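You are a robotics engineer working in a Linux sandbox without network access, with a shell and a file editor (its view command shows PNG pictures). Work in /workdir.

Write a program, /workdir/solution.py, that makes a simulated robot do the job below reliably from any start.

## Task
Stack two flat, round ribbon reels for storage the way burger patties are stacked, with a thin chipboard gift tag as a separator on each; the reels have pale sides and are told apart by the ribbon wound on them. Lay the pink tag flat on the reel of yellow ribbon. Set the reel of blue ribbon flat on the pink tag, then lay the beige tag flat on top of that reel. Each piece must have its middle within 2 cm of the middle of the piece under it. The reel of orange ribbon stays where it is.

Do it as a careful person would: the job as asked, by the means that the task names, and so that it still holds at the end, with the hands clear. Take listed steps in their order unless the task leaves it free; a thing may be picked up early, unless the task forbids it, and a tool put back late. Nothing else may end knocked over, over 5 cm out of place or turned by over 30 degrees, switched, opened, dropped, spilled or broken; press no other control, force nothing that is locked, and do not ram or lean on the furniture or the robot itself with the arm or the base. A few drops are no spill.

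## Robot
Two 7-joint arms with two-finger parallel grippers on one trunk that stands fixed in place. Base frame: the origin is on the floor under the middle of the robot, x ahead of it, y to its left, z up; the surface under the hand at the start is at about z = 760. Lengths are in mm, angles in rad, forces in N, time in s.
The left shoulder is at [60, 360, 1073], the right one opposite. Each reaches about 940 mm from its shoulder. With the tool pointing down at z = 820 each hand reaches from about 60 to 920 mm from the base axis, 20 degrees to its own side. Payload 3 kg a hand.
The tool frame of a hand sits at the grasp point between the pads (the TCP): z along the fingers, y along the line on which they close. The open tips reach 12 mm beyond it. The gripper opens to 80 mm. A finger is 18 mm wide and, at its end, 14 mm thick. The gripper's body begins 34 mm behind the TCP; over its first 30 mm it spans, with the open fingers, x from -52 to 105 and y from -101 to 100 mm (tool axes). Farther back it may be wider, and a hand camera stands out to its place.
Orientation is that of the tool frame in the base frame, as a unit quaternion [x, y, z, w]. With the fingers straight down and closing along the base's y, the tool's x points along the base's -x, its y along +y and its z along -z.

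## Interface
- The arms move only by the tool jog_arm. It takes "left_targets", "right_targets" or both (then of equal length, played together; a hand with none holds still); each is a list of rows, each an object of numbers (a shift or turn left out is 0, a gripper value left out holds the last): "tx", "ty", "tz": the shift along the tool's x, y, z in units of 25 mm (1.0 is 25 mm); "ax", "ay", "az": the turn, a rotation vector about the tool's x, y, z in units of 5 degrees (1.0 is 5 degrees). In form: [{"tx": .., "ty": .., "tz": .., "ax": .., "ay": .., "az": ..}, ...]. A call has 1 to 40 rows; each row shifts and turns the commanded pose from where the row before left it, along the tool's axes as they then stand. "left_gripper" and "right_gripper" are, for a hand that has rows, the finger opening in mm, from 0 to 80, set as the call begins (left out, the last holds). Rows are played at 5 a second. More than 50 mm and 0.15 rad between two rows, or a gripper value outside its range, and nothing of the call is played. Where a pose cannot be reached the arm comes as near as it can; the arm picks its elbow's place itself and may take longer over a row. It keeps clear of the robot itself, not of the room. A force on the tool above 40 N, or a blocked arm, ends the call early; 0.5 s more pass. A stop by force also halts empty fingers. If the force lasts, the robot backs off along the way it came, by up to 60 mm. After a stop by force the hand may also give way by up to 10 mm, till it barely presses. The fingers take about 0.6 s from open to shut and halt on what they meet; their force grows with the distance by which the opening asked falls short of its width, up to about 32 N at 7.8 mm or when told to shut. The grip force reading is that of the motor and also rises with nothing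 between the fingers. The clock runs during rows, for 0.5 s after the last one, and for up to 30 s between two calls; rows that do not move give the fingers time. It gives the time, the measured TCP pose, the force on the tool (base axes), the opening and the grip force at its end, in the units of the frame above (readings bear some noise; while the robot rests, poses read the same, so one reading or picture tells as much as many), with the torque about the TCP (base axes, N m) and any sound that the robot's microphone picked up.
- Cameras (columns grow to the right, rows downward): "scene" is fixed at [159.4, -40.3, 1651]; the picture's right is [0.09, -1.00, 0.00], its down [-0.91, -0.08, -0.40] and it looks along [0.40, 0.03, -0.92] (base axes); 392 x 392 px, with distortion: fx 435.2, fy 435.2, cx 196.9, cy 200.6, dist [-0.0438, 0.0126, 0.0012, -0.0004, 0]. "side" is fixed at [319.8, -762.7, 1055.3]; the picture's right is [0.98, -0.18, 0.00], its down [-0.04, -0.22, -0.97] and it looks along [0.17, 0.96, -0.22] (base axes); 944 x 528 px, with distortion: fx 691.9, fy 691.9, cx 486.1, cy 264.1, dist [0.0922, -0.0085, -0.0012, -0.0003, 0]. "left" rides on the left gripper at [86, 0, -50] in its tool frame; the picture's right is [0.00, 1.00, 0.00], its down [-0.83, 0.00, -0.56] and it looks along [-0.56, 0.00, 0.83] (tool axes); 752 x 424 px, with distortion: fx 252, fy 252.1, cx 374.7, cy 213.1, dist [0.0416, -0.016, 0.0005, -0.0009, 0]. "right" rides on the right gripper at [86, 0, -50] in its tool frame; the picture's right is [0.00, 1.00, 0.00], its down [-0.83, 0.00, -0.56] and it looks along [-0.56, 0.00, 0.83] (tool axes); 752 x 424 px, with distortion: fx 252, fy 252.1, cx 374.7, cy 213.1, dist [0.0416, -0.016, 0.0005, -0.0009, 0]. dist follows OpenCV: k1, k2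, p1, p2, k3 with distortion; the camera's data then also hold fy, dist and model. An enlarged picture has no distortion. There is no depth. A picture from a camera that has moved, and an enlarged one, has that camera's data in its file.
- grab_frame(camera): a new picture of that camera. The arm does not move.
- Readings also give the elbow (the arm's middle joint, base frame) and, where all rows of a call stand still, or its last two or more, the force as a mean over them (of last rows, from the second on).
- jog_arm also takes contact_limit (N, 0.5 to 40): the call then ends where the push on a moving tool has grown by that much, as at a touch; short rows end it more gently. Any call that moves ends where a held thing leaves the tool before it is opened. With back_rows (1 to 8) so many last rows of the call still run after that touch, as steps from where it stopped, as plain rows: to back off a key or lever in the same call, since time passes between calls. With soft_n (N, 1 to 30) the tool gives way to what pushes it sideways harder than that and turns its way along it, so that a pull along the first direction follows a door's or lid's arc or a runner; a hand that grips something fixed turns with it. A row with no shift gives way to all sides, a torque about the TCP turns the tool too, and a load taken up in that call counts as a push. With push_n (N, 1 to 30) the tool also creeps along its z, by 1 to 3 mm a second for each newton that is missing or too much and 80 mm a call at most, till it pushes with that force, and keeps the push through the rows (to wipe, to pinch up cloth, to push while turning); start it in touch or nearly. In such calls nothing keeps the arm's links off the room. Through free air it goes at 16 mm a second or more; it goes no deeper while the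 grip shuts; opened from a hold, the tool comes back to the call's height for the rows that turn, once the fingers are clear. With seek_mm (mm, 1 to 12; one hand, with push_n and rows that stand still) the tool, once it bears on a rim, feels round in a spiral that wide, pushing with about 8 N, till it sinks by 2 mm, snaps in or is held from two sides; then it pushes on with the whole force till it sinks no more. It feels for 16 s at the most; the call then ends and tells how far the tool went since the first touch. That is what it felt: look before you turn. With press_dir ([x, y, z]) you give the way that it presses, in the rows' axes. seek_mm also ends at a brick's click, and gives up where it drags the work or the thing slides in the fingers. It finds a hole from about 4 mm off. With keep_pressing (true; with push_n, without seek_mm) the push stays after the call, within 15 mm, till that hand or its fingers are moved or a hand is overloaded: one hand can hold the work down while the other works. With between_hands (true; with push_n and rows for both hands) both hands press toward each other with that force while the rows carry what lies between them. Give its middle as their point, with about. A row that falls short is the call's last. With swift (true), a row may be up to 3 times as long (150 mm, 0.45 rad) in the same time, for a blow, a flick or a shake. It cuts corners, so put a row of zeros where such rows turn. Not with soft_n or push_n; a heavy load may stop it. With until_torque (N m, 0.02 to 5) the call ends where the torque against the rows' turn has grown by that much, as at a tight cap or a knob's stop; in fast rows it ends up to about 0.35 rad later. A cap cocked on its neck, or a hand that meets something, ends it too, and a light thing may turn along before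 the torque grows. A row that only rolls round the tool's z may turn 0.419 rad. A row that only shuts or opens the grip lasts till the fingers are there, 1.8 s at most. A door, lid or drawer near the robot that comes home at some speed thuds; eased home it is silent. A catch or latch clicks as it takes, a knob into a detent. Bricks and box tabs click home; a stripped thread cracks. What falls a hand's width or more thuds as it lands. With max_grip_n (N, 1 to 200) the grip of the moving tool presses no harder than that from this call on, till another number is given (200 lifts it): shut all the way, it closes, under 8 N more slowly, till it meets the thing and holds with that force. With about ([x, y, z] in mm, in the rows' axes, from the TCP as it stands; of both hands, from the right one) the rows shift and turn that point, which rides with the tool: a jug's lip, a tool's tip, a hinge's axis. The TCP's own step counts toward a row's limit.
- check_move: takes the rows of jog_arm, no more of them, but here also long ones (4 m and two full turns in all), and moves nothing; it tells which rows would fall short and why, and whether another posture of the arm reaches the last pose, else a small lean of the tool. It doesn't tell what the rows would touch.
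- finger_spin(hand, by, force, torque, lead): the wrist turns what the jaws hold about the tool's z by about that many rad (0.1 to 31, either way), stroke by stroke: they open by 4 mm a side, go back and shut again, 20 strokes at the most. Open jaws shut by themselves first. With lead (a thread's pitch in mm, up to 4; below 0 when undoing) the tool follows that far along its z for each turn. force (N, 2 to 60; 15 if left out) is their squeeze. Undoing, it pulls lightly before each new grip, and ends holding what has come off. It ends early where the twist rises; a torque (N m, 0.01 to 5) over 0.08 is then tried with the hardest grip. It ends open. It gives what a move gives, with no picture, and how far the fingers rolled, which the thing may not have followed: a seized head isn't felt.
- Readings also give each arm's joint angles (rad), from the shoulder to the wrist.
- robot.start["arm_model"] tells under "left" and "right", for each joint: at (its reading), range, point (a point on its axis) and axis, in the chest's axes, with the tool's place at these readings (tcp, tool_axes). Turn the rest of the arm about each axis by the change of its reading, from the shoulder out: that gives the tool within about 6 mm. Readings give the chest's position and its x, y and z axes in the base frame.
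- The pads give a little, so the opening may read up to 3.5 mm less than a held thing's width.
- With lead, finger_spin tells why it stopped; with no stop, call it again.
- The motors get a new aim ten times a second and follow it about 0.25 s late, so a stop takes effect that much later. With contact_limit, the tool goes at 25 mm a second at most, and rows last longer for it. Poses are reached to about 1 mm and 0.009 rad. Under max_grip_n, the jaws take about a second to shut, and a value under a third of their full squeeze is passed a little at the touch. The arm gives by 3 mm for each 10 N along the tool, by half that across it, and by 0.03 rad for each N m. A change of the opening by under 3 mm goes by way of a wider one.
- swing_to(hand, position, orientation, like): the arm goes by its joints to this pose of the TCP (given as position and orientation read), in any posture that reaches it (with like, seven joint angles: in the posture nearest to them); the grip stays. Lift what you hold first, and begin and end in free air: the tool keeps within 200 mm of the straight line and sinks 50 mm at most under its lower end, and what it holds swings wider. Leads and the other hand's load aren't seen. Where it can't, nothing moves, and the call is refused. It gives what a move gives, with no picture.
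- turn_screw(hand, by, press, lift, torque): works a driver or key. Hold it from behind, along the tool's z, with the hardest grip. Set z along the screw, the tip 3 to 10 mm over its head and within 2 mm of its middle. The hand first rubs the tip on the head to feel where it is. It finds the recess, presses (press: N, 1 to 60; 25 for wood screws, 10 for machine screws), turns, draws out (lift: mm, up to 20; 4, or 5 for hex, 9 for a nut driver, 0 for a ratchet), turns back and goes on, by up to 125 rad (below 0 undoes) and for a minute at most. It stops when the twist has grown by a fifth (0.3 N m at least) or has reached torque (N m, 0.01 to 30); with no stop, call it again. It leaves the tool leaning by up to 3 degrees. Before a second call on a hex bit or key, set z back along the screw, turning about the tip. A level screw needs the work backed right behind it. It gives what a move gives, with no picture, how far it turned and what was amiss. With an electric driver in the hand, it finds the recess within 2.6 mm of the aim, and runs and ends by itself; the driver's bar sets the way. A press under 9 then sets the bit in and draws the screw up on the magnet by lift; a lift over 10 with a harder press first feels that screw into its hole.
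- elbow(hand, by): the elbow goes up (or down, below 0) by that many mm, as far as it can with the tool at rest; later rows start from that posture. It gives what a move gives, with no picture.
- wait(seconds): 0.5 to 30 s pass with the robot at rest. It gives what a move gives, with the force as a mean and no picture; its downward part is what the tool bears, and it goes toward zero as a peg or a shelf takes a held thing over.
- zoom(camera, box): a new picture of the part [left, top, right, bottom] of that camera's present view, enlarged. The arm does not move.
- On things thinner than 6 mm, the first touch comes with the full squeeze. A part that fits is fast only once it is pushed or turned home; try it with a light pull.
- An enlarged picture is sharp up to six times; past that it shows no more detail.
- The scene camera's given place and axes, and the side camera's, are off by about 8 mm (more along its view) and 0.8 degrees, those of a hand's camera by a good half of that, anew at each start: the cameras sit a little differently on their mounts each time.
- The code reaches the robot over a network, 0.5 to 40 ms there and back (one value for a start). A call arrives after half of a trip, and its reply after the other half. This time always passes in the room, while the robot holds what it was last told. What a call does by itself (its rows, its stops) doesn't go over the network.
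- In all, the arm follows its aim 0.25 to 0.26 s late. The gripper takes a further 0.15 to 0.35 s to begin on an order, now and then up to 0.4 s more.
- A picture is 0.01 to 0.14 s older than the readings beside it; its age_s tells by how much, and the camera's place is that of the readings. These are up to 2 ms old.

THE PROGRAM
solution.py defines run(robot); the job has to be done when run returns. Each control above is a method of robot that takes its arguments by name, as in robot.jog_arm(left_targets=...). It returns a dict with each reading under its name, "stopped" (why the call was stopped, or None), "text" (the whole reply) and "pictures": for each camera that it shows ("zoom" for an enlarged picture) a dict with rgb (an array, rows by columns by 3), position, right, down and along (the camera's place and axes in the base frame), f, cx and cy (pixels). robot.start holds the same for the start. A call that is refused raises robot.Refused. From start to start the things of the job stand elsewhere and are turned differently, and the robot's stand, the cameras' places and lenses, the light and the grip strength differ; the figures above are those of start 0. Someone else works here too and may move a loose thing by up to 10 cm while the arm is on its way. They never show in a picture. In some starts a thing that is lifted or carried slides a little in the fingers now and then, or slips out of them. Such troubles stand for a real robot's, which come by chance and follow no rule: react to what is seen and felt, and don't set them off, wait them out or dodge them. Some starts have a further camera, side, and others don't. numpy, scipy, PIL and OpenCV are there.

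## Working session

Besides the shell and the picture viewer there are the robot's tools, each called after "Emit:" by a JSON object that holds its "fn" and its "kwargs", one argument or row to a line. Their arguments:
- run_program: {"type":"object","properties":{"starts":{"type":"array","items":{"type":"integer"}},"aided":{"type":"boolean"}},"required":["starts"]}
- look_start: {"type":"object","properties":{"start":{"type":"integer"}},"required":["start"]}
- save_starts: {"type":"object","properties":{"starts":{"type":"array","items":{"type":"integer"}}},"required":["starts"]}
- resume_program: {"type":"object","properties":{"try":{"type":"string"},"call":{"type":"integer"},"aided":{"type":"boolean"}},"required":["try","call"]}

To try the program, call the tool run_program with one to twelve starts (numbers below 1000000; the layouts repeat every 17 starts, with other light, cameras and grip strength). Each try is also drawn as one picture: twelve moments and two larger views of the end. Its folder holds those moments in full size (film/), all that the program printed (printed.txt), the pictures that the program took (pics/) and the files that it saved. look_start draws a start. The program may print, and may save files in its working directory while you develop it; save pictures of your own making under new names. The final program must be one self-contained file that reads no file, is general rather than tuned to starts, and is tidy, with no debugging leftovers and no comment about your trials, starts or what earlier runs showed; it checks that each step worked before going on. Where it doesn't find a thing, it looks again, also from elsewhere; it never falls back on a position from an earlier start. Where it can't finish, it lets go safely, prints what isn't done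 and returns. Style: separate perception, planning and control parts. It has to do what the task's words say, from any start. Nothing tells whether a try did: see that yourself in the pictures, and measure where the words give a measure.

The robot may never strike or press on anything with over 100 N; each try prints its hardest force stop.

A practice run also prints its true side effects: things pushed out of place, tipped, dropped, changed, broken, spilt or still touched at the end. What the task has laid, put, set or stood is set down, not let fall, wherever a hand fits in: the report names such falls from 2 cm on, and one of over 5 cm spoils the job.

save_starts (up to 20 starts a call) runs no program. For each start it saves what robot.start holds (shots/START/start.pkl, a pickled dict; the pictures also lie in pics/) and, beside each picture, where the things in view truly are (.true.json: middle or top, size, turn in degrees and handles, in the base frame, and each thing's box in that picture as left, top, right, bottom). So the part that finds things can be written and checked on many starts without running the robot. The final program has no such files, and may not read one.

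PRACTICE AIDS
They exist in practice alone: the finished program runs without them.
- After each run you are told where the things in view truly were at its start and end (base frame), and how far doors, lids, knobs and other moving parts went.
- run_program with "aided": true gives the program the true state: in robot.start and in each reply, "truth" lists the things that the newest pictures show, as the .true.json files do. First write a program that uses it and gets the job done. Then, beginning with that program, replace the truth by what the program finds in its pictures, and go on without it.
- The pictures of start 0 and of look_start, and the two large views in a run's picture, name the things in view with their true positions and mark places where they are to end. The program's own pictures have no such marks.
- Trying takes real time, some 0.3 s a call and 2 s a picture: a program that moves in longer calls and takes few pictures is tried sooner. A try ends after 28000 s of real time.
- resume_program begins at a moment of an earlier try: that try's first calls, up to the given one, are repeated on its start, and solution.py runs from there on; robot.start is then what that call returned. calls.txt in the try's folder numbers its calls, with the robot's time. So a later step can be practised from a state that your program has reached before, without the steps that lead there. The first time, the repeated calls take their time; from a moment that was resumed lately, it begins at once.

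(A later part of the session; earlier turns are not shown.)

```bash
cd /workdir; ls; ls dev runs; wc -l dev/p*.py; cat dev/build.sh; cat dev/p0_head.py dev/p1_perc.py
```

```text
dev
m1.png
m2.png
m_hand_a.png
m_hand_b.png
m_scene.png
pics
runs
shots
solution.py
start0
tools_list.py
dev:
build.sh
ctl0.py
io0.py
mont.py
p0_head.py
p1_perc.py
p2_plan.py
p3_ctl.py
p4_job.py
p9_dbg.py
rows.json
summ.py
t1.py
t1b.py
t2.py

runs:
002_start0
004_start16
005_start1
005_start16
006_start13
006_start14
006_start2
006_start4
006_start6
006_start8
   93 dev/p0_head.py
  317 dev/p1_perc.py
  193 dev/p2_plan.py
  152 dev/p3_ctl.py
  391 dev/p4_job.py
   46 dev/p9_dbg.py
 1192 total
#!/bin/bash
cd /workdir; cat dev/p0_head.py dev/p1_perc.py dev/p2_plan.py dev/p3_ctl.py dev/p4_job.py > solution.py
[ "$1" = dbg ] && cat dev/p9_dbg.py >> solution.py
python3 -m py_compile solution.py && wc -l solution.py; rm -rf __pycache__
"""Stack pink tag, blue reel and beige tag on the reel of yellow ribbon.

Parts: the pieces' shapes, perception (hand cameras), planning (grasps, routes,
free places), control (one arm's moves) and the job that ties them together.
Lengths are in mm and angles in rad, in the base frame unless said otherwise.
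"""
import copy
from dataclasses import dataclass, replace

import cv2
import numpy as np
from scipy import ndimage
from scipy.optimize import least_squares
from scipy.spatial.transform import Rotation

# ------------------------------------------------------------------- shapes

TABLE_Z = 760.0
WORK_AREA = (340.0, 860.0, -640.0, 680.0)   # x from, x to, y from, y to
REEL_RADIUS, RIBBON_RADIUS, RING_RADIUS, BORE_RADIUS = 38.0, 36.0, 12.0, 8.0
TAG_CORNERS = np.array([[44, -13], [44, 13], [30, 28], [-44, 28], [-44, -28], [30, -28]], float)
TAG_HOLE = np.array([35.3, 0.0])
THICKNESS = {"reel": 20.0, "tag": 2.2}
GRIP_WIDTH = {"reel": 76.0, "tag": 56.0}
KIND = {"yellow": "reel", "blue": "reel", "orange": "reel", "pink": "tag", "beige": "tag"}
UP = np.array([0.0, 0.0, 1.0])


def heading(angle):
    return np.stack([np.cos(angle), np.sin(angle)], -1)


def bearing(vector):
    return float(np.arctan2(vector[1], vector[0]))


def circle(count):
    return heading(np.arange(count) * 2 * np.pi / count)


def tag_outline():
    """Points along a tag's edges, their outward normals and the edge each lies on."""
    points, normals, edges = [], [], []
    for edge, (a, b) in enumerate(zip(TAG_CORNERS, np.roll(TAG_CORNERS, -1, 0))):
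        length = np.linalg.norm(b - a)
        along = (b - a) / length
        for distance in np.linspace(3, length - 3, int(length / 3)):
            points.append(a + distance * along)
            normals.append([along[1], -along[0]])
            edges.append(edge)
    return np.array(points), np.array(normals), np.array(edges)


def reel_outline():
    """The same for a reel's top side: its rim (edge 0) and its hub ring (edge 1)."""
    rim, ring = circle(56), circle(32)
    return (np.vstack([rim * REEL_RADIUS, ring * RING_RADIUS]), np.vstack([rim, ring]),
            np.repeat([0, 1], [len(rim), len(ring)]))


OUTLINE = {"tag": tag_outline(), "reel": reel_outline()}


@dataclass
class Piece:
    """A reel or a tag, given by the middle and the attitude of its top side."""
    kind: str
    top: np.ndarray
    yaw: float = 0.0
    lean: tuple = (0.0, 0.0)     # rotation vector about the base's x and y
    colour: str = ""
    quality: float = 0.0

    @property
    def xy(self):
        return self.top[:2]

    @property
    def bottom(self):
        return self.top[2] - THICKNESS[self.kind]

    @property
    def tilt(self):
        return float(np.hypot(*self.lean))

    @property
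    def axes(self):
        return (Rotation.from_rotvec([*self.lean, 0]) * Rotation.from_rotvec(self.yaw * UP)).as_matrix()

    def place(self, points):
        """Base coordinates of points that are given in the plane of the top side."""
        return self.top + np.asarray(points) @ self.axes[:, :2].T


# --------------------------------------------------------------- perception

# Log colours become brightness, red-green and yellow-blue, so shade barely alters the last two.
OPPONENT = np.array([[1 / 3, 1 / 3, 1 / 3], [1, -1, 0], [0, 1, -1]], np.float32)
EDGE_WEIGHTS = np.array([1.0, 1.0, 0.7], np.float32)
SURE = 0.85     # share of an outline that has to lie on edges for a find to be beyond doubt


class View:
    """One picture with its camera; `shift` corrects the camera's given place."""

    def __init__(self, picture, shift=(0.0, 0.0, 0.0)):
        self.origin = np.asarray(picture["position"], float) + shift
        self.axes = np.array([picture[name] for name in ("right", "down", "along")], float)
        self.focal = np.array([picture["f"], picture.get("fy", picture["f"])])
        self.centre = np.array([picture["cx"], picture["cy"]])
        self.dist = picture.get("dist", np.zeros(5))
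        self.image = np.log(np.asarray(picture["rgb"], np.float32) + 6) @ OPPONENT.T
        self.image[:2] = self.image[-2:] = self.image[:, :14] = self.image[:, -14:] = np.nan
        self.wood = self.wood_colour()

    def wood_colour(self):
        """The table's colour: the median of the brighter part of the work area."""
        colours = self.from_above(WORK_AREA, TABLE_Z, 6.0)[0].reshape(-1, 3)
        colours = colours[np.isfinite(colours[:, 0])]
        if len(colours):
            colours = colours[colours[:, 0] > np.percentile(colours[:, 0], 85) - 0.45]
        return median_colour(colours)

    def levelled(self, pivot, slope):
        """The same picture in a frame in which a sloping plane through `pivot` is level."""
        view = copy.copy(self)
        view.origin = pivot + slope.inv().apply(self.origin - pivot)
        view.axes = self.axes @ slope.as_matrix()
        return view

    def project(self, points):
        local = (points - self.origin) @ self.axes.T
        depth = np.maximum(local[..., 2], 1e-3)
        x, y = local[..., 0] / depth, local[..., 1] / depth
        k1, k2, p1, p2, k3 = self.dist
        r2 = x * x + y * y
        gain = 1 + r2 * (k1 + r2 * (k2 + r2 * k3))
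        bent = np.stack([x * gain + 2 * p1 * x * y + p2 * (r2 + 2 * x * x),
                         y * gain + 2 * p2 * x * y + p1 * (r2 + 2 * y * y)], -1)
        return np.where((r2 < 2.5)[..., None], bent * self.focal + self.centre, -1e3)

    def sample(self, points):
        """Colours at base points; NaN where the picture does not show them."""
        pixels = self.project(points).astype(np.float32)
        grid = pixels if pixels.ndim == 3 else pixels.reshape(-1, 1, 2)
        colours = cv2.remap(self.image, grid, None, cv2.INTER_LINEAR,
                            borderMode=cv2.BORDER_CONSTANT, borderValue=(np.nan,) * 3)
        return colours.reshape(points.shape)

    def from_above(self, area, z, cell):
        """A level patch at height z as a map, and each cell's base point."""
        x, y = np.meshgrid(np.arange(area[0], area[1], cell), np.arange(area[2], area[3], cell))
        points = np.stack([x, y, np.full_like(x, z)], -1)
        return self.sample(points), points

    def pixel_size(self, point):
        return float(np.linalg.norm(point - self.origin) / self.focal[0])


def square(xy, half):
    return xy[0] - half, xy[0] + half, xy[1] - half, xy[1] + half


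def median_colour(colours):
    colours = colours.reshape(-1, 3)
    colours = colours[np.isfinite(colours[:, 0])]
    return np.median(colours, 0) if len(colours) else np.full(3, np.nan)


def contrast(view, piece, inner, outer):
    """How the colour at some points of a piece's top side differs from that at others."""
    return median_colour(view.sample(piece.place(inner))) - median_colour(view.sample(piece.place(outer)))


def peaks(score, floor, count, spacing):
    """Indices of the best local maxima of a map."""
    found = np.argwhere((score == ndimage.maximum_filter(score, spacing)) & (score > floor))
    return [tuple(index) for index in sorted(found, key=lambda index: -score[tuple(index)])[:count]]


def reel_candidates(view, area, z):
    """Places where a dark bore lies in an even, pale disc."""
    cell = 1.5
    colours, points = view.from_above(area, z, cell)
    seen = np.isfinite(colours[..., 0]).astype(np.float32)
    light = np.nan_to_num(colours[..., 0])
    radius = np.hypot(*np.mgrid[-20:21, -20:21]) * cell

    def mean(values, inner, outer):
        kernel = ((radius >= inner) & (radius <= outer)).astype(np.float32)
        share = cv2.filter2D(seen, -1, kernel / kernel.sum())
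        return cv2.filter2D(values, -1, kernel / kernel.sum()) / np.maximum(share, 1e-3)

    side = mean(light, 15, 29)
    spread = np.sqrt(np.maximum(mean(light * light, 15, 29) - side * side, 0))
    score = (side - mean(light, 0, 6) - 1.5 * spread) * ndimage.minimum_filter(seen, 15)
    return [Piece("reel", points[index]) for index in peaks(score, 0.1, 6, 21)]


def tag_candidates(view, area, z):
    """Poses at which the edges in the picture run along a tag's outline."""
    cell, reach = 2.0, 28
    colours, points = view.from_above(area, z, cell / 2)
    gy, gx = np.gradient(cv2.GaussianBlur(colours * EDGE_WEIGHTS, (5, 5), 0.9), axis=(0, 1))
    xx, yy, xy = (np.nan_to_num((a * b).sum(-1)) for a, b in ((gx, gx), (gy, gy), (gx, gy)))
    norm = xx + yy + 0.014 ** 2

    def coarse(values):
        return cv2.GaussianBlur(values, (0, 0), 1.2)[::2, ::2]

    cos2, sin2, busy = coarse((xx - yy) / norm), coarse(2 * xy / norm), coarse((xx + yy) / norm)
    outline, normals, edges = OUTLINE["tag"]
    weights = np.bincount(edges)[edges] ** -0.5
    weights /= weights.sum()

    def gather(values, offsets, gains):
        kernel = np.zeros((2 * reach + 1,) * 2, np.float32)
        cells = np.rint(offsets / cell).astype(int) + reach
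        np.add.at(kernel, (cells[:, 1], cells[:, 0]), gains)
        return cv2.filter2D(values, -1, kernel, borderType=cv2.BORDER_CONSTANT)

    yaws = np.radians(np.arange(0, 360, 6))
    scores = []
    for yaw in yaws:
        turn = np.array([heading(yaw), heading(yaw + np.pi / 2)])
        angle = 2 * (np.arctan2(normals[:, 1], normals[:, 0]) + yaw)
        scores.append(gather(cos2, outline @ turn, weights * np.cos(angle))
                      + gather(sin2, outline @ turn, weights * np.sin(angle))
                      - gather(busy, 0.6 * outline @ turn, 0.6 * weights))
    best, which = np.max(scores, 0), np.argmax(scores, 0)
    return [Piece("tag", points[::2, ::2][index], yaws[which[index]])
            for index in peaks(best, 0.12, 6, 11)]


def edge_offsets(view, piece, window):
    """For each outline point, how far outward the clearest edge lies (NaN if unseen)."""
    outline, normals, edges = OUTLINE[piece.kind]
    pixel = view.pixel_size(piece.top)
    step = 0.3 * pixel
    count = int(window / step) + 2
    offsets = np.arange(-count, count + 1) * step
    across = outline[:, None] + offsets[None, :, None] * normals[:, None]
    tangents = (normals @ [[0, 1], [-1, 0]])[:, None]
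    profiles = np.mean([view.sample(piece.place(across + slide * tangents))
                        for slide in (-1.4, -0.7, 0.0, 0.7, 1.4)], 0)
    seen = np.isfinite(profiles).all((1, 2))
    slopes = ndimage.gaussian_filter1d(np.nan_to_num(profiles) * EDGE_WEIGHTS, 2.0, 1, order=1, mode="nearest")
    strength = np.linalg.norm(slopes, axis=-1)
    if piece.kind == "reel":     # the ring's outer edge is where its tint fades; the bore's is stronger
        tint = np.nan_to_num(contrast(view, piece, circle(24) * 10.5, circle(24) * 17))
        strength[edges == 1] = np.maximum(-slopes[edges == 1, :, 1:] @ tint[1:], 0)
    best = np.argmax((strength * np.exp(-0.5 * (offsets / window) ** 2))[:, 1:-1], 1) + 1
    before, at, after = (strength[np.arange(len(best)), best + k] for k in (-1, 0, 1))
    fraction = np.clip(0.5 * (after - before) / np.maximum(2 * at - before - after, 1e-9), -0.5, 0.5)
    return np.where(seen, offsets[best] + fraction * step, np.nan)


def fit_outline(view, guess, height_slack=8.0, lean_slack=0.003):
    """Move a guessed piece until its outline lies on the edges in the picture."""
    outline, normals, edges = OUTLINE[guess.kind]
    pixel = view.pixel_size(guess.top)
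    slack = np.array([50, 50, height_slack, 0.5 if guess.kind == "tag" else 1e-3, lean_slack, lean_slack])

    def moved(change):
        dx, dy, dz, turn, *lean = change * slack
        return replace(guess, top=guess.top + [dx, dy, dz], yaw=guess.yaw + turn,
                       lean=tuple(np.add(guess.lean, lean)))

    def misfit(change, rays, used):
        piece = moved(change)
        eye, sight = (view.origin - piece.top) @ piece.axes, rays @ piece.axes
        hits = eye[:2] - eye[2] * sight[:, :2] / sight[:, 2:]
        errors = ((hits - outline[used]) * normals[used]).sum(1) / (0.7 * pixel)
        return np.concatenate([np.sign(errors) * np.sqrt(np.log1p(errors ** 2)), change])

    change = np.zeros(6)
    for window in (4.5, 3.0, 2.0):
        offsets = edge_offsets(view, moved(change), max(window, 2 * pixel))
        used = np.isfinite(offsets)
        if used.mean() < 0.45:
            return None
        rays = moved(change).place(outline + offsets[:, None] * normals)[used] - view.origin
        change = least_squares(misfit, change, args=(rays, used), method="lm", xtol=1e-4, ftol=1e-4).x
    piece = moved(change)
    offsets = edge_offsets(view, piece, max(3.0, 3 * pixel))
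    agree = np.where(np.isfinite(offsets), np.abs(offsets) < max(0.9, 0.9 * pixel), 0.45)
    return replace(piece, quality=float(np.mean([agree[edges == edge].mean() for edge in np.unique(edges)])))


def ribbon_colour(tint):
    """The ribbon's name for colours taken relative to a pale or wooden surface ("" for none)."""
    red, yellow = tint[..., 1], tint[..., 2]
    return np.select([(red < -0.08) & (yellow < -0.1), (red > 0.12) & (red > 0.36 * yellow) & (yellow > 0.05),
                      (yellow > 0.2) & (red < 0.3 * yellow)], ["blue", "orange", "yellow"], "")


def facing_arc(view, xy, spread, count):
    """Unit vectors from a reel's axis to the side of it that faces the camera."""
    return heading(bearing(view.origin[:2] - xy) + np.linspace(-spread, spread, count))


def name_reel(view, reel):
    """The colour of a reel's ribbon, which its hub ring repeats; "" if it is no reel."""
    side = circle(24) * 17
    ring = str(ribbon_colour(contrast(view, reel, circle(24) * 10.5, side)))
    if not contrast(view, reel, circle(12) * 4, side)[0] < -0.25 or reel.quality < 0.6:
        return ""
    arc = facing_arc(view, reel.xy, 0.6, 15) * RIBBON_RADIUS
    wound = np.array([[*(reel.xy + point), reel.bottom + height] for point in arc for height in (5, 8, 11)])
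    ribbon = str(ribbon_colour(median_colour(view.sample(wound)) - median_colour(view.sample(reel.place(side)))))
    eye = view.origin - reel.top
    seen_from_aside = np.hypot(*eye[:2]) - REEL_RADIUS > 0.3 * eye[2]
    return ribbon if ring and ribbon and seen_from_aside and reel.tilt < 0.1 else ring


def name_tag(view, tag):
    """A tag's colour, judged against the wood; "" if it is no tag."""
    hole = np.linalg.norm(contrast(view, tag, TAG_HOLE + circle(8) * 1.8, TAG_HOLE + circle(12) * 5.8))
    if not (tag.quality > 0.62 and hole > 0.1 or tag.quality > 0.9 and hole > 0.03):
        return ""
    _, red, yellow = median_colour(view.sample(tag.place(OUTLINE["tag"][0] * 0.6))) - view.wood
    if red > 0.03 and red - yellow > 0.19:
        return "pink"
    return "beige" if abs(red) < 0.07 and abs(yellow) < 0.13 else ""


CANDIDATES = {"reel": reel_candidates, "tag": tag_candidates}
NAME = {"reel": name_reel, "tag": name_tag}


def find_pieces(view, kind, area, bottom, lean_slack=0.003):
    """The pieces of a kind that lie in an area at about the given height, by colour."""
    found = {}
    for guess in CANDIDATES[kind](view, area, bottom + THICKNESS[kind]):
        piece = fit_outline(view, guess, lean_slack=lean_slack)
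        colour = NAME[kind](view, piece) if piece else ""
        if colour and (colour not in found or piece.quality > found[colour].quality):
            found[colour] = replace(piece, colour=colour)
    return found


def best_of(pieces):
    """The best match among finds that are made one by one; a sure one ends the search."""
    best = None
    for piece in pieces:
        if piece and (best is None or piece.quality > best.quality):
            best = piece
        if best and best.quality > SURE:
            break
    return best


def find_leaning(view, colour, near, support):
    """A piece near a given place that slopes from the rim of a reel down to the table."""
    def attempt(direction, angle):
        pivot = support.top + [*(REEL_RADIUS * heading(direction)), 0]
        lean = angle * heading(direction + np.pi / 2)
        slope = Rotation.from_rotvec([*lean, 0])
        area = square(pivot[:2] + 25 * heading(direction), 100)
        piece = find_pieces(view.levelled(pivot, slope), KIND[colour], area, pivot[2], 0.12).get(colour)
        return piece and replace(piece, top=pivot + slope.apply(piece.top - pivot), lean=tuple(lean + piece.lean))

    return best_of(attempt(bearing(near - support.xy) + aside, angle)
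                   for aside in np.radians([0, -25, 25, -50, 50]) for angle in np.radians([24, 14, 36, 50]))


def is_still_there(view, piece):
    again = fit_outline(view, piece)
    return bool(again and again.quality > 0.62 and np.linalg.norm(again.xy - piece.xy) < 2.5)


def find_covered_reel(view, colour, near, bottom):
    """A reel whose top side is hidden, found by the lower edge of its ribbon."""
    cell, reach = 1.0, 46
    colours, points = view.from_above(square(near, 45 + reach), bottom + 1.0, cell)
    ribbon = (ribbon_colour(colours - view.wood) == colour).astype(np.float32)
    kernel = np.zeros((2 * reach + 1,) * 2, np.float32)
    arc = facing_arc(view, near, 1.0, 60)
    for depth in (-3.5, -2.5, -1.5, -0.5, 0.5, 1.5, 2.5, 3.5):
        cells = np.rint(arc * (RIBBON_RADIUS + depth) / cell).astype(int) + reach
        np.add.at(kernel, (cells[:, 1], cells[:, 0]), -np.sign(depth) / (4 * len(arc)))
    score = cv2.filter2D(ribbon, -1, kernel, borderType=cv2.BORDER_CONSTANT)
    best = np.unravel_index(np.argmax(score), score.shape)
    if score[best] < 0.25:
        return None
    return Piece("reel", np.append(points[best][:2], bottom + THICKNESS["reel"]),
                 colour=colour, quality=float(score[best]))


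class ClutterMap:
    """Where dark things such as a cutting mat lie on the wood; newer views overrule older."""
    CELL = 2.0

    def __init__(self):
        self.cells = np.zeros((int((WORK_AREA[3] - WORK_AREA[2]) / self.CELL),
                               int((WORK_AREA[1] - WORK_AREA[0]) / self.CELL)), bool)

    def update(self, view, table_z):
        colours, points = view.from_above(WORK_AREA, table_z + 2.0, self.CELL)
        tint = colours - view.wood
        dark = ndimage.binary_closing((tint[..., 0] < -0.4) & (tint[..., 1] < -0.08), iterations=2)
        clear_of_fingers = np.isfinite(tint[..., 0]) & (view.project(points)[..., 1] < 1.25 * view.centre[1])
        seen = ndimage.binary_erosion(clear_of_fingers, iterations=3)
        self.cells[seen] = ndimage.binary_opening(dark, iterations=2)[seen]

    def covers(self, points):
        column, row = np.rint((points - [WORK_AREA[0], WORK_AREA[2]]) / self.CELL).astype(int).T
        inside = (row >= 0) & (row < self.cells.shape[0]) & (column >= 0) & (column < self.cells.shape[1])
        return ~inside | self.cells[row * inside, column * inside]
```

```bash
cd /workdir; cat dev/p2_plan.py dev/p3_ctl.py
```

```text
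# ----------------------------------------------------------------- planning

FINGER_HALF_WIDTH, FINGER_THICKNESS, TIP_BEYOND_TCP = 9.0, 14.0, 12.0
FINGER_FLARE = 0.28                 # a finger thickens by so much for each mm above its tip
OPENING = {"reel": 80.0, "tag": 66.0}
ARM_REACH = 775.0                   # level distance from the shoulder, tool pointing down
WRIST_RANGE = 2.4                   # to either side of the middle yaw
PEEK_OFFSET = np.array([48.0, 84.0])  # the target lies so far toward the camera and to one side


def wrap(angle):
    return (angle + np.pi) % (2 * np.pi) - np.pi


def turned(points, yaw):
    return np.asarray(points) @ np.array([heading(yaw), heading(yaw + np.pi / 2)])


def grid(x_from, x_to, y_from, y_to, step):
    axes = [np.linspace(a, b, int((b - a) / step) + 1) for a, b in ((x_from, x_to), (y_from, y_to))]
    return np.stack(np.meshgrid(*axes), -1).reshape(-1, 2)


def distance_to(piece, points):
    """Level distance from a piece's footprint (0 inside it)."""
    local = turned(points - piece.xy, -piece.yaw)
    if piece.kind == "reel":
        return np.maximum(np.linalg.norm(local, axis=-1) - REEL_RADIUS, 0)
    return np.linalg.norm(np.maximum(np.abs(local) - np.abs(TAG_CORNERS).max(0), 0), axis=-1)


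def footprint(piece):
    outline, _, edges = OUTLINE[piece.kind]
    outline = outline[edges == 0] if piece.kind == "reel" else outline
    return piece.xy + turned(np.vstack([outline, 0.5 * outline[::4]]), piece.yaw)


def finger_prints(kind, xy, yaw, margin):
    """The patches that the open fingers come down on."""
    inner = OPENING[kind] / 2
    patch = grid(-FINGER_HALF_WIDTH - margin, FINGER_HALF_WIDTH + margin,
                 inner - 1, inner + FINGER_THICKNESS + margin, 3.0)
    return xy + turned(np.vstack([patch, -patch]), yaw)


def lies_on(upper, lower):
    return upper.bottom > lower.bottom + 0.5 * THICKNESS[lower.kind] and bool(
        (distance_to(lower, footprint(upper)) == 0).mean() > 0.1)


@dataclass
class Reach:
    """Where an arm can point straight down, and at which yaws of the tool."""
    shoulder: np.ndarray
    sign: int     # +1 for the left arm, -1 for the right

    def margin(self, xy):
        return ARM_REACH - float(np.linalg.norm(xy - self.shoulder))

    def middle_yaw(self, xy):
        return bearing(xy - self.shoulder) - self.sign * np.pi / 4

    def unwrap(self, yaw, xy):
        """The same yaw, counted within the wrist's range."""
        return self.middle_yaw(xy) + wrap(yaw - self.middle_yaw(xy))

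    def either_way(self, yaw, xy):
        """Of a yaw and its opposite, the one that suits the wrist better."""
        return self.middle_yaw(xy) + wrap(2 * (yaw - self.middle_yaw(xy))) / 2

    def allows(self, yaw, xy):
        return abs(yaw - self.middle_yaw(xy)) < WRIST_RANGE and self.margin(xy) > 0


class Table:
    """What is known to lie where."""

    def __init__(self):
        self.z = TABLE_Z
        self.pieces = {}
        self.clutter = ClutterMap()
        self.unseen = set(KIND)     # pieces whose noted place is not confirmed
        self.front = None           # x of the nearest piece at the outset; the table may end there

    def note(self, piece):
        self.pieces[piece.colour] = piece
        self.unseen.discard(piece.colour)

    def levels(self, kind):
        """The heights at which the underside of a piece can rest."""
        reel, tag = THICKNESS["reel"], THICKNESS["tag"]
        return self.z + np.array([0, reel + tag] if kind == "reel" else [0, reel, 2 * reel + tag])

    def level_of(self, piece):
        levels = self.levels(piece.kind)
        return levels[np.argmin(np.abs(levels - piece.bottom))]

    def reels_near(self, xy, colour):
        reels = [piece for piece in self.others(colour)
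                 if piece.kind == "reel" and np.linalg.norm(piece.xy - xy) < 140]
        return sorted(reels, key=lambda reel: np.linalg.norm(reel.xy - xy))

    def highest_top(self, start, end, colour):
        """The top of whatever a piece would pass on a straight way."""
        way = np.linspace(start, end, 30)
        return max([self.z] + [other.top[2] for other in self.others(colour) if distance_to(other, way).min() < 70])

    def others(self, *colours):
        return [piece for colour, piece in self.pieces.items() if colour not in colours]

    def taken(self, points, mover, margin=0.0):
        """Which points are not bare table, leaving one piece aside."""
        taken = self.clutter.covers(points) & (distance_to(self.pieces[mover], points) > 1)
        for piece in self.others(mover):
            taken |= distance_to(piece, points) <= margin + FINGER_FLARE * max(piece.top[2] - self.z, 0)
        return taken

    def has_finger_room(self, tag, margin=1.5):
        return not self.taken(finger_prints("tag", tag.xy, tag.yaw, margin), tag.colour, 1.0).any()

    def nearest_free_place(self, piece, near, fits=lambda xy: True, margin=8.0):
        """The place closest to `near` where the piece and the fingers have the table to themselves."""
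        places = near + grid(-300, 300, -300, 300, 6.0)
        places = places[places[:, 0] > self.front - 5]
        shape = np.vstack([footprint(piece), finger_prints(piece.kind, piece.xy, piece.yaw, margin)]) - piece.xy
        for xy in places[np.argsort(np.linalg.norm(places - near, axis=1))]:
            if fits(xy) and not self.taken(xy + shape, piece.colour, margin).any():
                return xy
        return None

    def grasp_yaw(self, piece, reach, goal):
        """A yaw that suits the wrist at both ends of the carry and keeps the fingers off other reels."""
        if piece.kind == "tag":
            return reach.either_way(piece.yaw, (piece.xy + goal) / 2)
        middle = reach.middle_yaw((piece.xy + goal) / 2)

        def cost(yaw):
            prints = finger_prints("reel", piece.xy, yaw, 4.0)
            gap = min([distance_to(other, prints).min() for other in self.others(piece.colour)
                       if other.top[2] > piece.bottom + 4], default=np.inf)
            return abs(yaw - middle - reach.sign * np.pi / 4) + 0.3 * max(20 - gap, 0)

        return min(middle + np.radians(np.arange(-90, 91, 15)), key=cost)

    def slide_goal(self, tag, reach, least):
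        """Where to slide a tag so that both fingers fit beside it, without pushing other things."""
        def touching(xy):
            return self.taken(footprint(tag) + xy - tag.xy, tag.colour).sum()

        def fits(xy):
            return (reach.margin(xy) > 0 and np.linalg.norm(xy - tag.xy) > least
                    and all(touching(between) <= at_first for between in np.linspace(tag.xy, xy, 5)))

        at_first = touching(tag.xy)
        return self.nearest_free_place(tag, tag.xy, fits)

    def sweep_line(self, piece, support, reach):
        """A stroke past the side of a stack that pushes a leaning piece off it, and the yaw for it."""
        outward = bearing(piece.xy - support.xy)
        middle = support.xy + max(np.linalg.norm(piece.xy - support.xy) + 5, 66) * heading(outward)

        def cost(line):
            landing = line[0] + grid(-20, 20, -20, 20, 5.0)
            run_out = footprint(piece) - piece.xy + middle + 2 * (line[1] - middle)
            return (self.taken(landing, piece.colour).mean() + self.taken(run_out, piece.colour).mean()
                    + 0.03 * max(self.front - run_out[:, 0].mean(), 0)
                    + sum(reach.margin(xy) < 0 for xy in line))

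        start, end = min(((middle - 78 * along, middle + 42 * along)
                          for along in heading(outward + np.array([1, -1]) * np.pi / 2)), key=cost)
        yaw = reach.unwrap(outward + np.pi, middle)     # the camera on the side away from the stack
        return start, end, yaw if reach.allows(yaw, middle) else reach.either_way(yaw, middle)

    def peek_pose(self, piece, target, reach, yaw):
        """A pose beside the target from which the camera sees both it and the held piece."""
        def cost(option):
            xy, new_yaw = option
            shape = footprint(replace(piece, top=np.append(xy, 0), yaw=piece.yaw + new_yaw - yaw))
            way = np.linspace(piece.xy, xy, 30)
            over_pieces = sum((distance_to(other, shape) < 3).any()
                              + (distance_to(other, way[3:]) < REEL_RADIUS).mean()
                              for other in self.others(piece.colour, target.colour))
            return (np.linalg.norm(xy - piece.xy) + 40 * abs(new_yaw - yaw) + 300 * over_pieces
                    + 300 * (distance_to(target, way) < REEL_RADIUS).mean()
                    + 300 * self.clutter.covers(shape).mean() + 12 * max(self.front - xy[0], 0))

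        options = [(target.xy - turned(PEEK_OFFSET * [-1, side], new_yaw), new_yaw)
                   for new_yaw in yaw + np.radians(np.arange(-240, 241, 10)) for side in (1, -1)]
        options = [(xy, new_yaw) for xy, new_yaw in options
                   if reach.allows(new_yaw, xy) and reach.allows(new_yaw, target.xy)]
        return min(options, key=cost, default=None)


# ------------------------------------------------------------------ control

POINTING_DOWN = Rotation.from_quat([0, 1, 0, 0])
GRIP_FORCE = {"reel": 20.0, "tag": 15.0}
PARK_X, PARK_Y, PARK_HEIGHT = 430.0, 540.0, 230.0


class Setback(Exception):
    """A step did not work out; the table has to be looked at afresh."""


class Slip(Setback):
    """A piece left the fingers at the given place."""

    def __init__(self, colour, tips):
        super().__init__(f"the {colour} {KIND[colour]} slipped out of the fingers")
        self.colour, self.tips = colour, tips


def row(shift=(0, 0, 0), turn=(0, 0, 0)):
    values = np.concatenate([np.divide(shift, 25.0), np.degrees(turn) / 5.0])
    return dict(zip(("tx", "ty", "tz", "ax", "ay", "az"), map(float, values)))


class Hand:
    """One arm with its tool pointing down. Heights are those of the finger tips."""

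    def __init__(self, robot, side):
        self.robot, self.side, self.reading = robot, side, robot.start
        shoulder = np.add(robot.start["chest position"], robot.start["arm_model"][side]["point"][0])
        self.reach = Reach(shoulder[:2], 1 if side == "left" else -1)
        self.camera_error = np.zeros(3)     # in the tool's axes
        self.calibrated_on = set()
        self.holding = None

    @property
    def rotation(self):
        return Rotation.from_quat(self.reading[f"{self.side}_orientation"])

    @property
    def tips(self):
        return np.array(self.reading[f"{self.side}_position"]) - TIP_BEYOND_TCP * UP

    @property
    def yaw(self):
        ahead = -self.rotation.as_matrix()[:, 0]
        return self.reach.unwrap(np.arctan2(ahead[1], ahead[0]), self.tips[:2])

    @property
    def width(self):
        return self.reading[f"{self.side}_width"]

    def has_grip(self):
        return bool(self.holding) and -4.5 < self.width - GRIP_WIDTH[KIND[self.holding]] < 2.5

    def check_grip(self):
        if self.holding and not self.has_grip():
            colour, self.holding = self.holding, None
            self.set_opening(OPENING[KIND[colour]])
            raise Slip(colour, self.tips)

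    def look(self):
        reply = self.robot.grab_frame(camera=self.side)
        return View(reply["pictures"][self.side], self.rotation.apply(self.camera_error))

    def jog(self, rows, opening=None, **options):
        """Play rows; returns why they were stopped, or None."""
        if opening is not None:
            options[f"{self.side}_gripper"] = float(opening)
        for first in range(0, len(rows), 40):
            self.reading = self.robot.jog_arm(**{f"{self.side}_targets": rows[first:first + 40]}, **options)
            if self.reading["stopped"]:
                break
        return self.reading["stopped"]

    def rows_to(self, xy, z, yaw, step):
        """Rows for a straight move that starts and ends gently and leaves the tool upright."""
        shift, turn = np.append(xy, z) - self.tips, yaw - self.yaw
        count = int(np.ceil(1.5 * max(np.linalg.norm(shift) / step, abs(turn) / 0.13, 1.0)))
        share = np.linspace(0, 1, count + 1)
        share = share * share * (3 - 2 * share)
        attitude, rows = self.rotation, []
        for before, after in zip(share, share[1:]):
            aim = Rotation.from_rotvec((self.yaw + after * turn) * UP) * POINTING_DOWN
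            rows.append(row(attitude.inv().apply((after - before) * shift), (attitude.inv() * aim).as_rotvec()))
            attitude = aim
        return rows + [row()]

    def move(self, xy=None, z=None, yaw=None, opening=None, step=45.0):
        """Move through free air, and make sure that the hand arrived with its load."""
        xy = self.tips[:2] if xy is None else np.asarray(xy, float)
        z = self.tips[2] if z is None else z
        stopped = self.jog(self.rows_to(xy, z, self.yaw if yaw is None else yaw, step), opening)
        self.check_grip()
        if stopped or np.linalg.norm(self.tips - np.append(xy, z)) > 8:
            raise Setback(f"the {self.side} hand did not get where it was sent ({stopped})")

    def rise_to(self, z, step=45.0):
        if self.tips[2] < z - 3:
            self.move(z=z, step=step)

    def lower_to(self, z, force=2.5):
        """Go straight down, slowly, until something is touched; returns whether it was."""
        depth = self.tips[2] - z
        count = max(1, int(np.ceil(depth / 2.0)))
        return bool(self.jog([row((0, 0, depth / count))] * count, contact_limit=force))

    def ease_off(self):
        """Lift the tips just off what they touch, so that they do not scrape over it."""
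        self.jog([row((0, 0, -1.2))])

    def set_opening(self, opening):
        for _ in range(3):
            self.jog([row()], opening, max_grip_n=200)
            if abs(self.width - opening) < 1.5:
                break

    def grip(self, colour):
        self.jog([row()], 0.0, max_grip_n=GRIP_FORCE[KIND[colour]])
        self.jog([row()])
        self.holding = colour
        if not self.has_grip():
            width = self.width
            self.release()
            raise Setback(f"the fingers closed to {width:.0f} mm, not on the {colour} {KIND[colour]}")

    def release(self):
        """Open the fingers and draw them up clear of the piece."""
        kind, self.holding = KIND[self.holding], None
        self.set_opening(max(OPENING[kind], min(self.width + 4, 80.0)))
        self.jog([row((0, 0, -4))] * 6)

    def drag(self, shift, force=4.0):
        """Keep the tips pressed down and slide them along."""
        count = int(np.ceil(np.linalg.norm(shift) / 4.0))
        self.jog([row()] * 2 + [row(self.rotation.inv().apply([*shift, 0]) / count)] * count, push_n=force)
        self.jog([row((0, 0, -5))] * 4)

    def sweep(self, xy):
        """Push along, level and gently, and draw the fingers up."""
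        shift = self.rotation.inv().apply([*(xy - self.tips[:2]), 0])
        count = int(np.ceil(np.linalg.norm(shift) / 5.0))
        self.jog([row(shift / count)] * count, contact_limit=5.0)
        self.jog([row(-8 * shift / np.linalg.norm(shift))] + [row((0, 0, -10))] * 7)

    def park(self, table_z):
        xy = np.array([PARK_X, self.reach.sign * PARK_Y])
        if np.linalg.norm(self.tips[:2] - xy) > 20:
            self.rise_to(table_z + 70)
            self.move(xy, table_z + PARK_HEIGHT, 0.0, opening=80.0)
```

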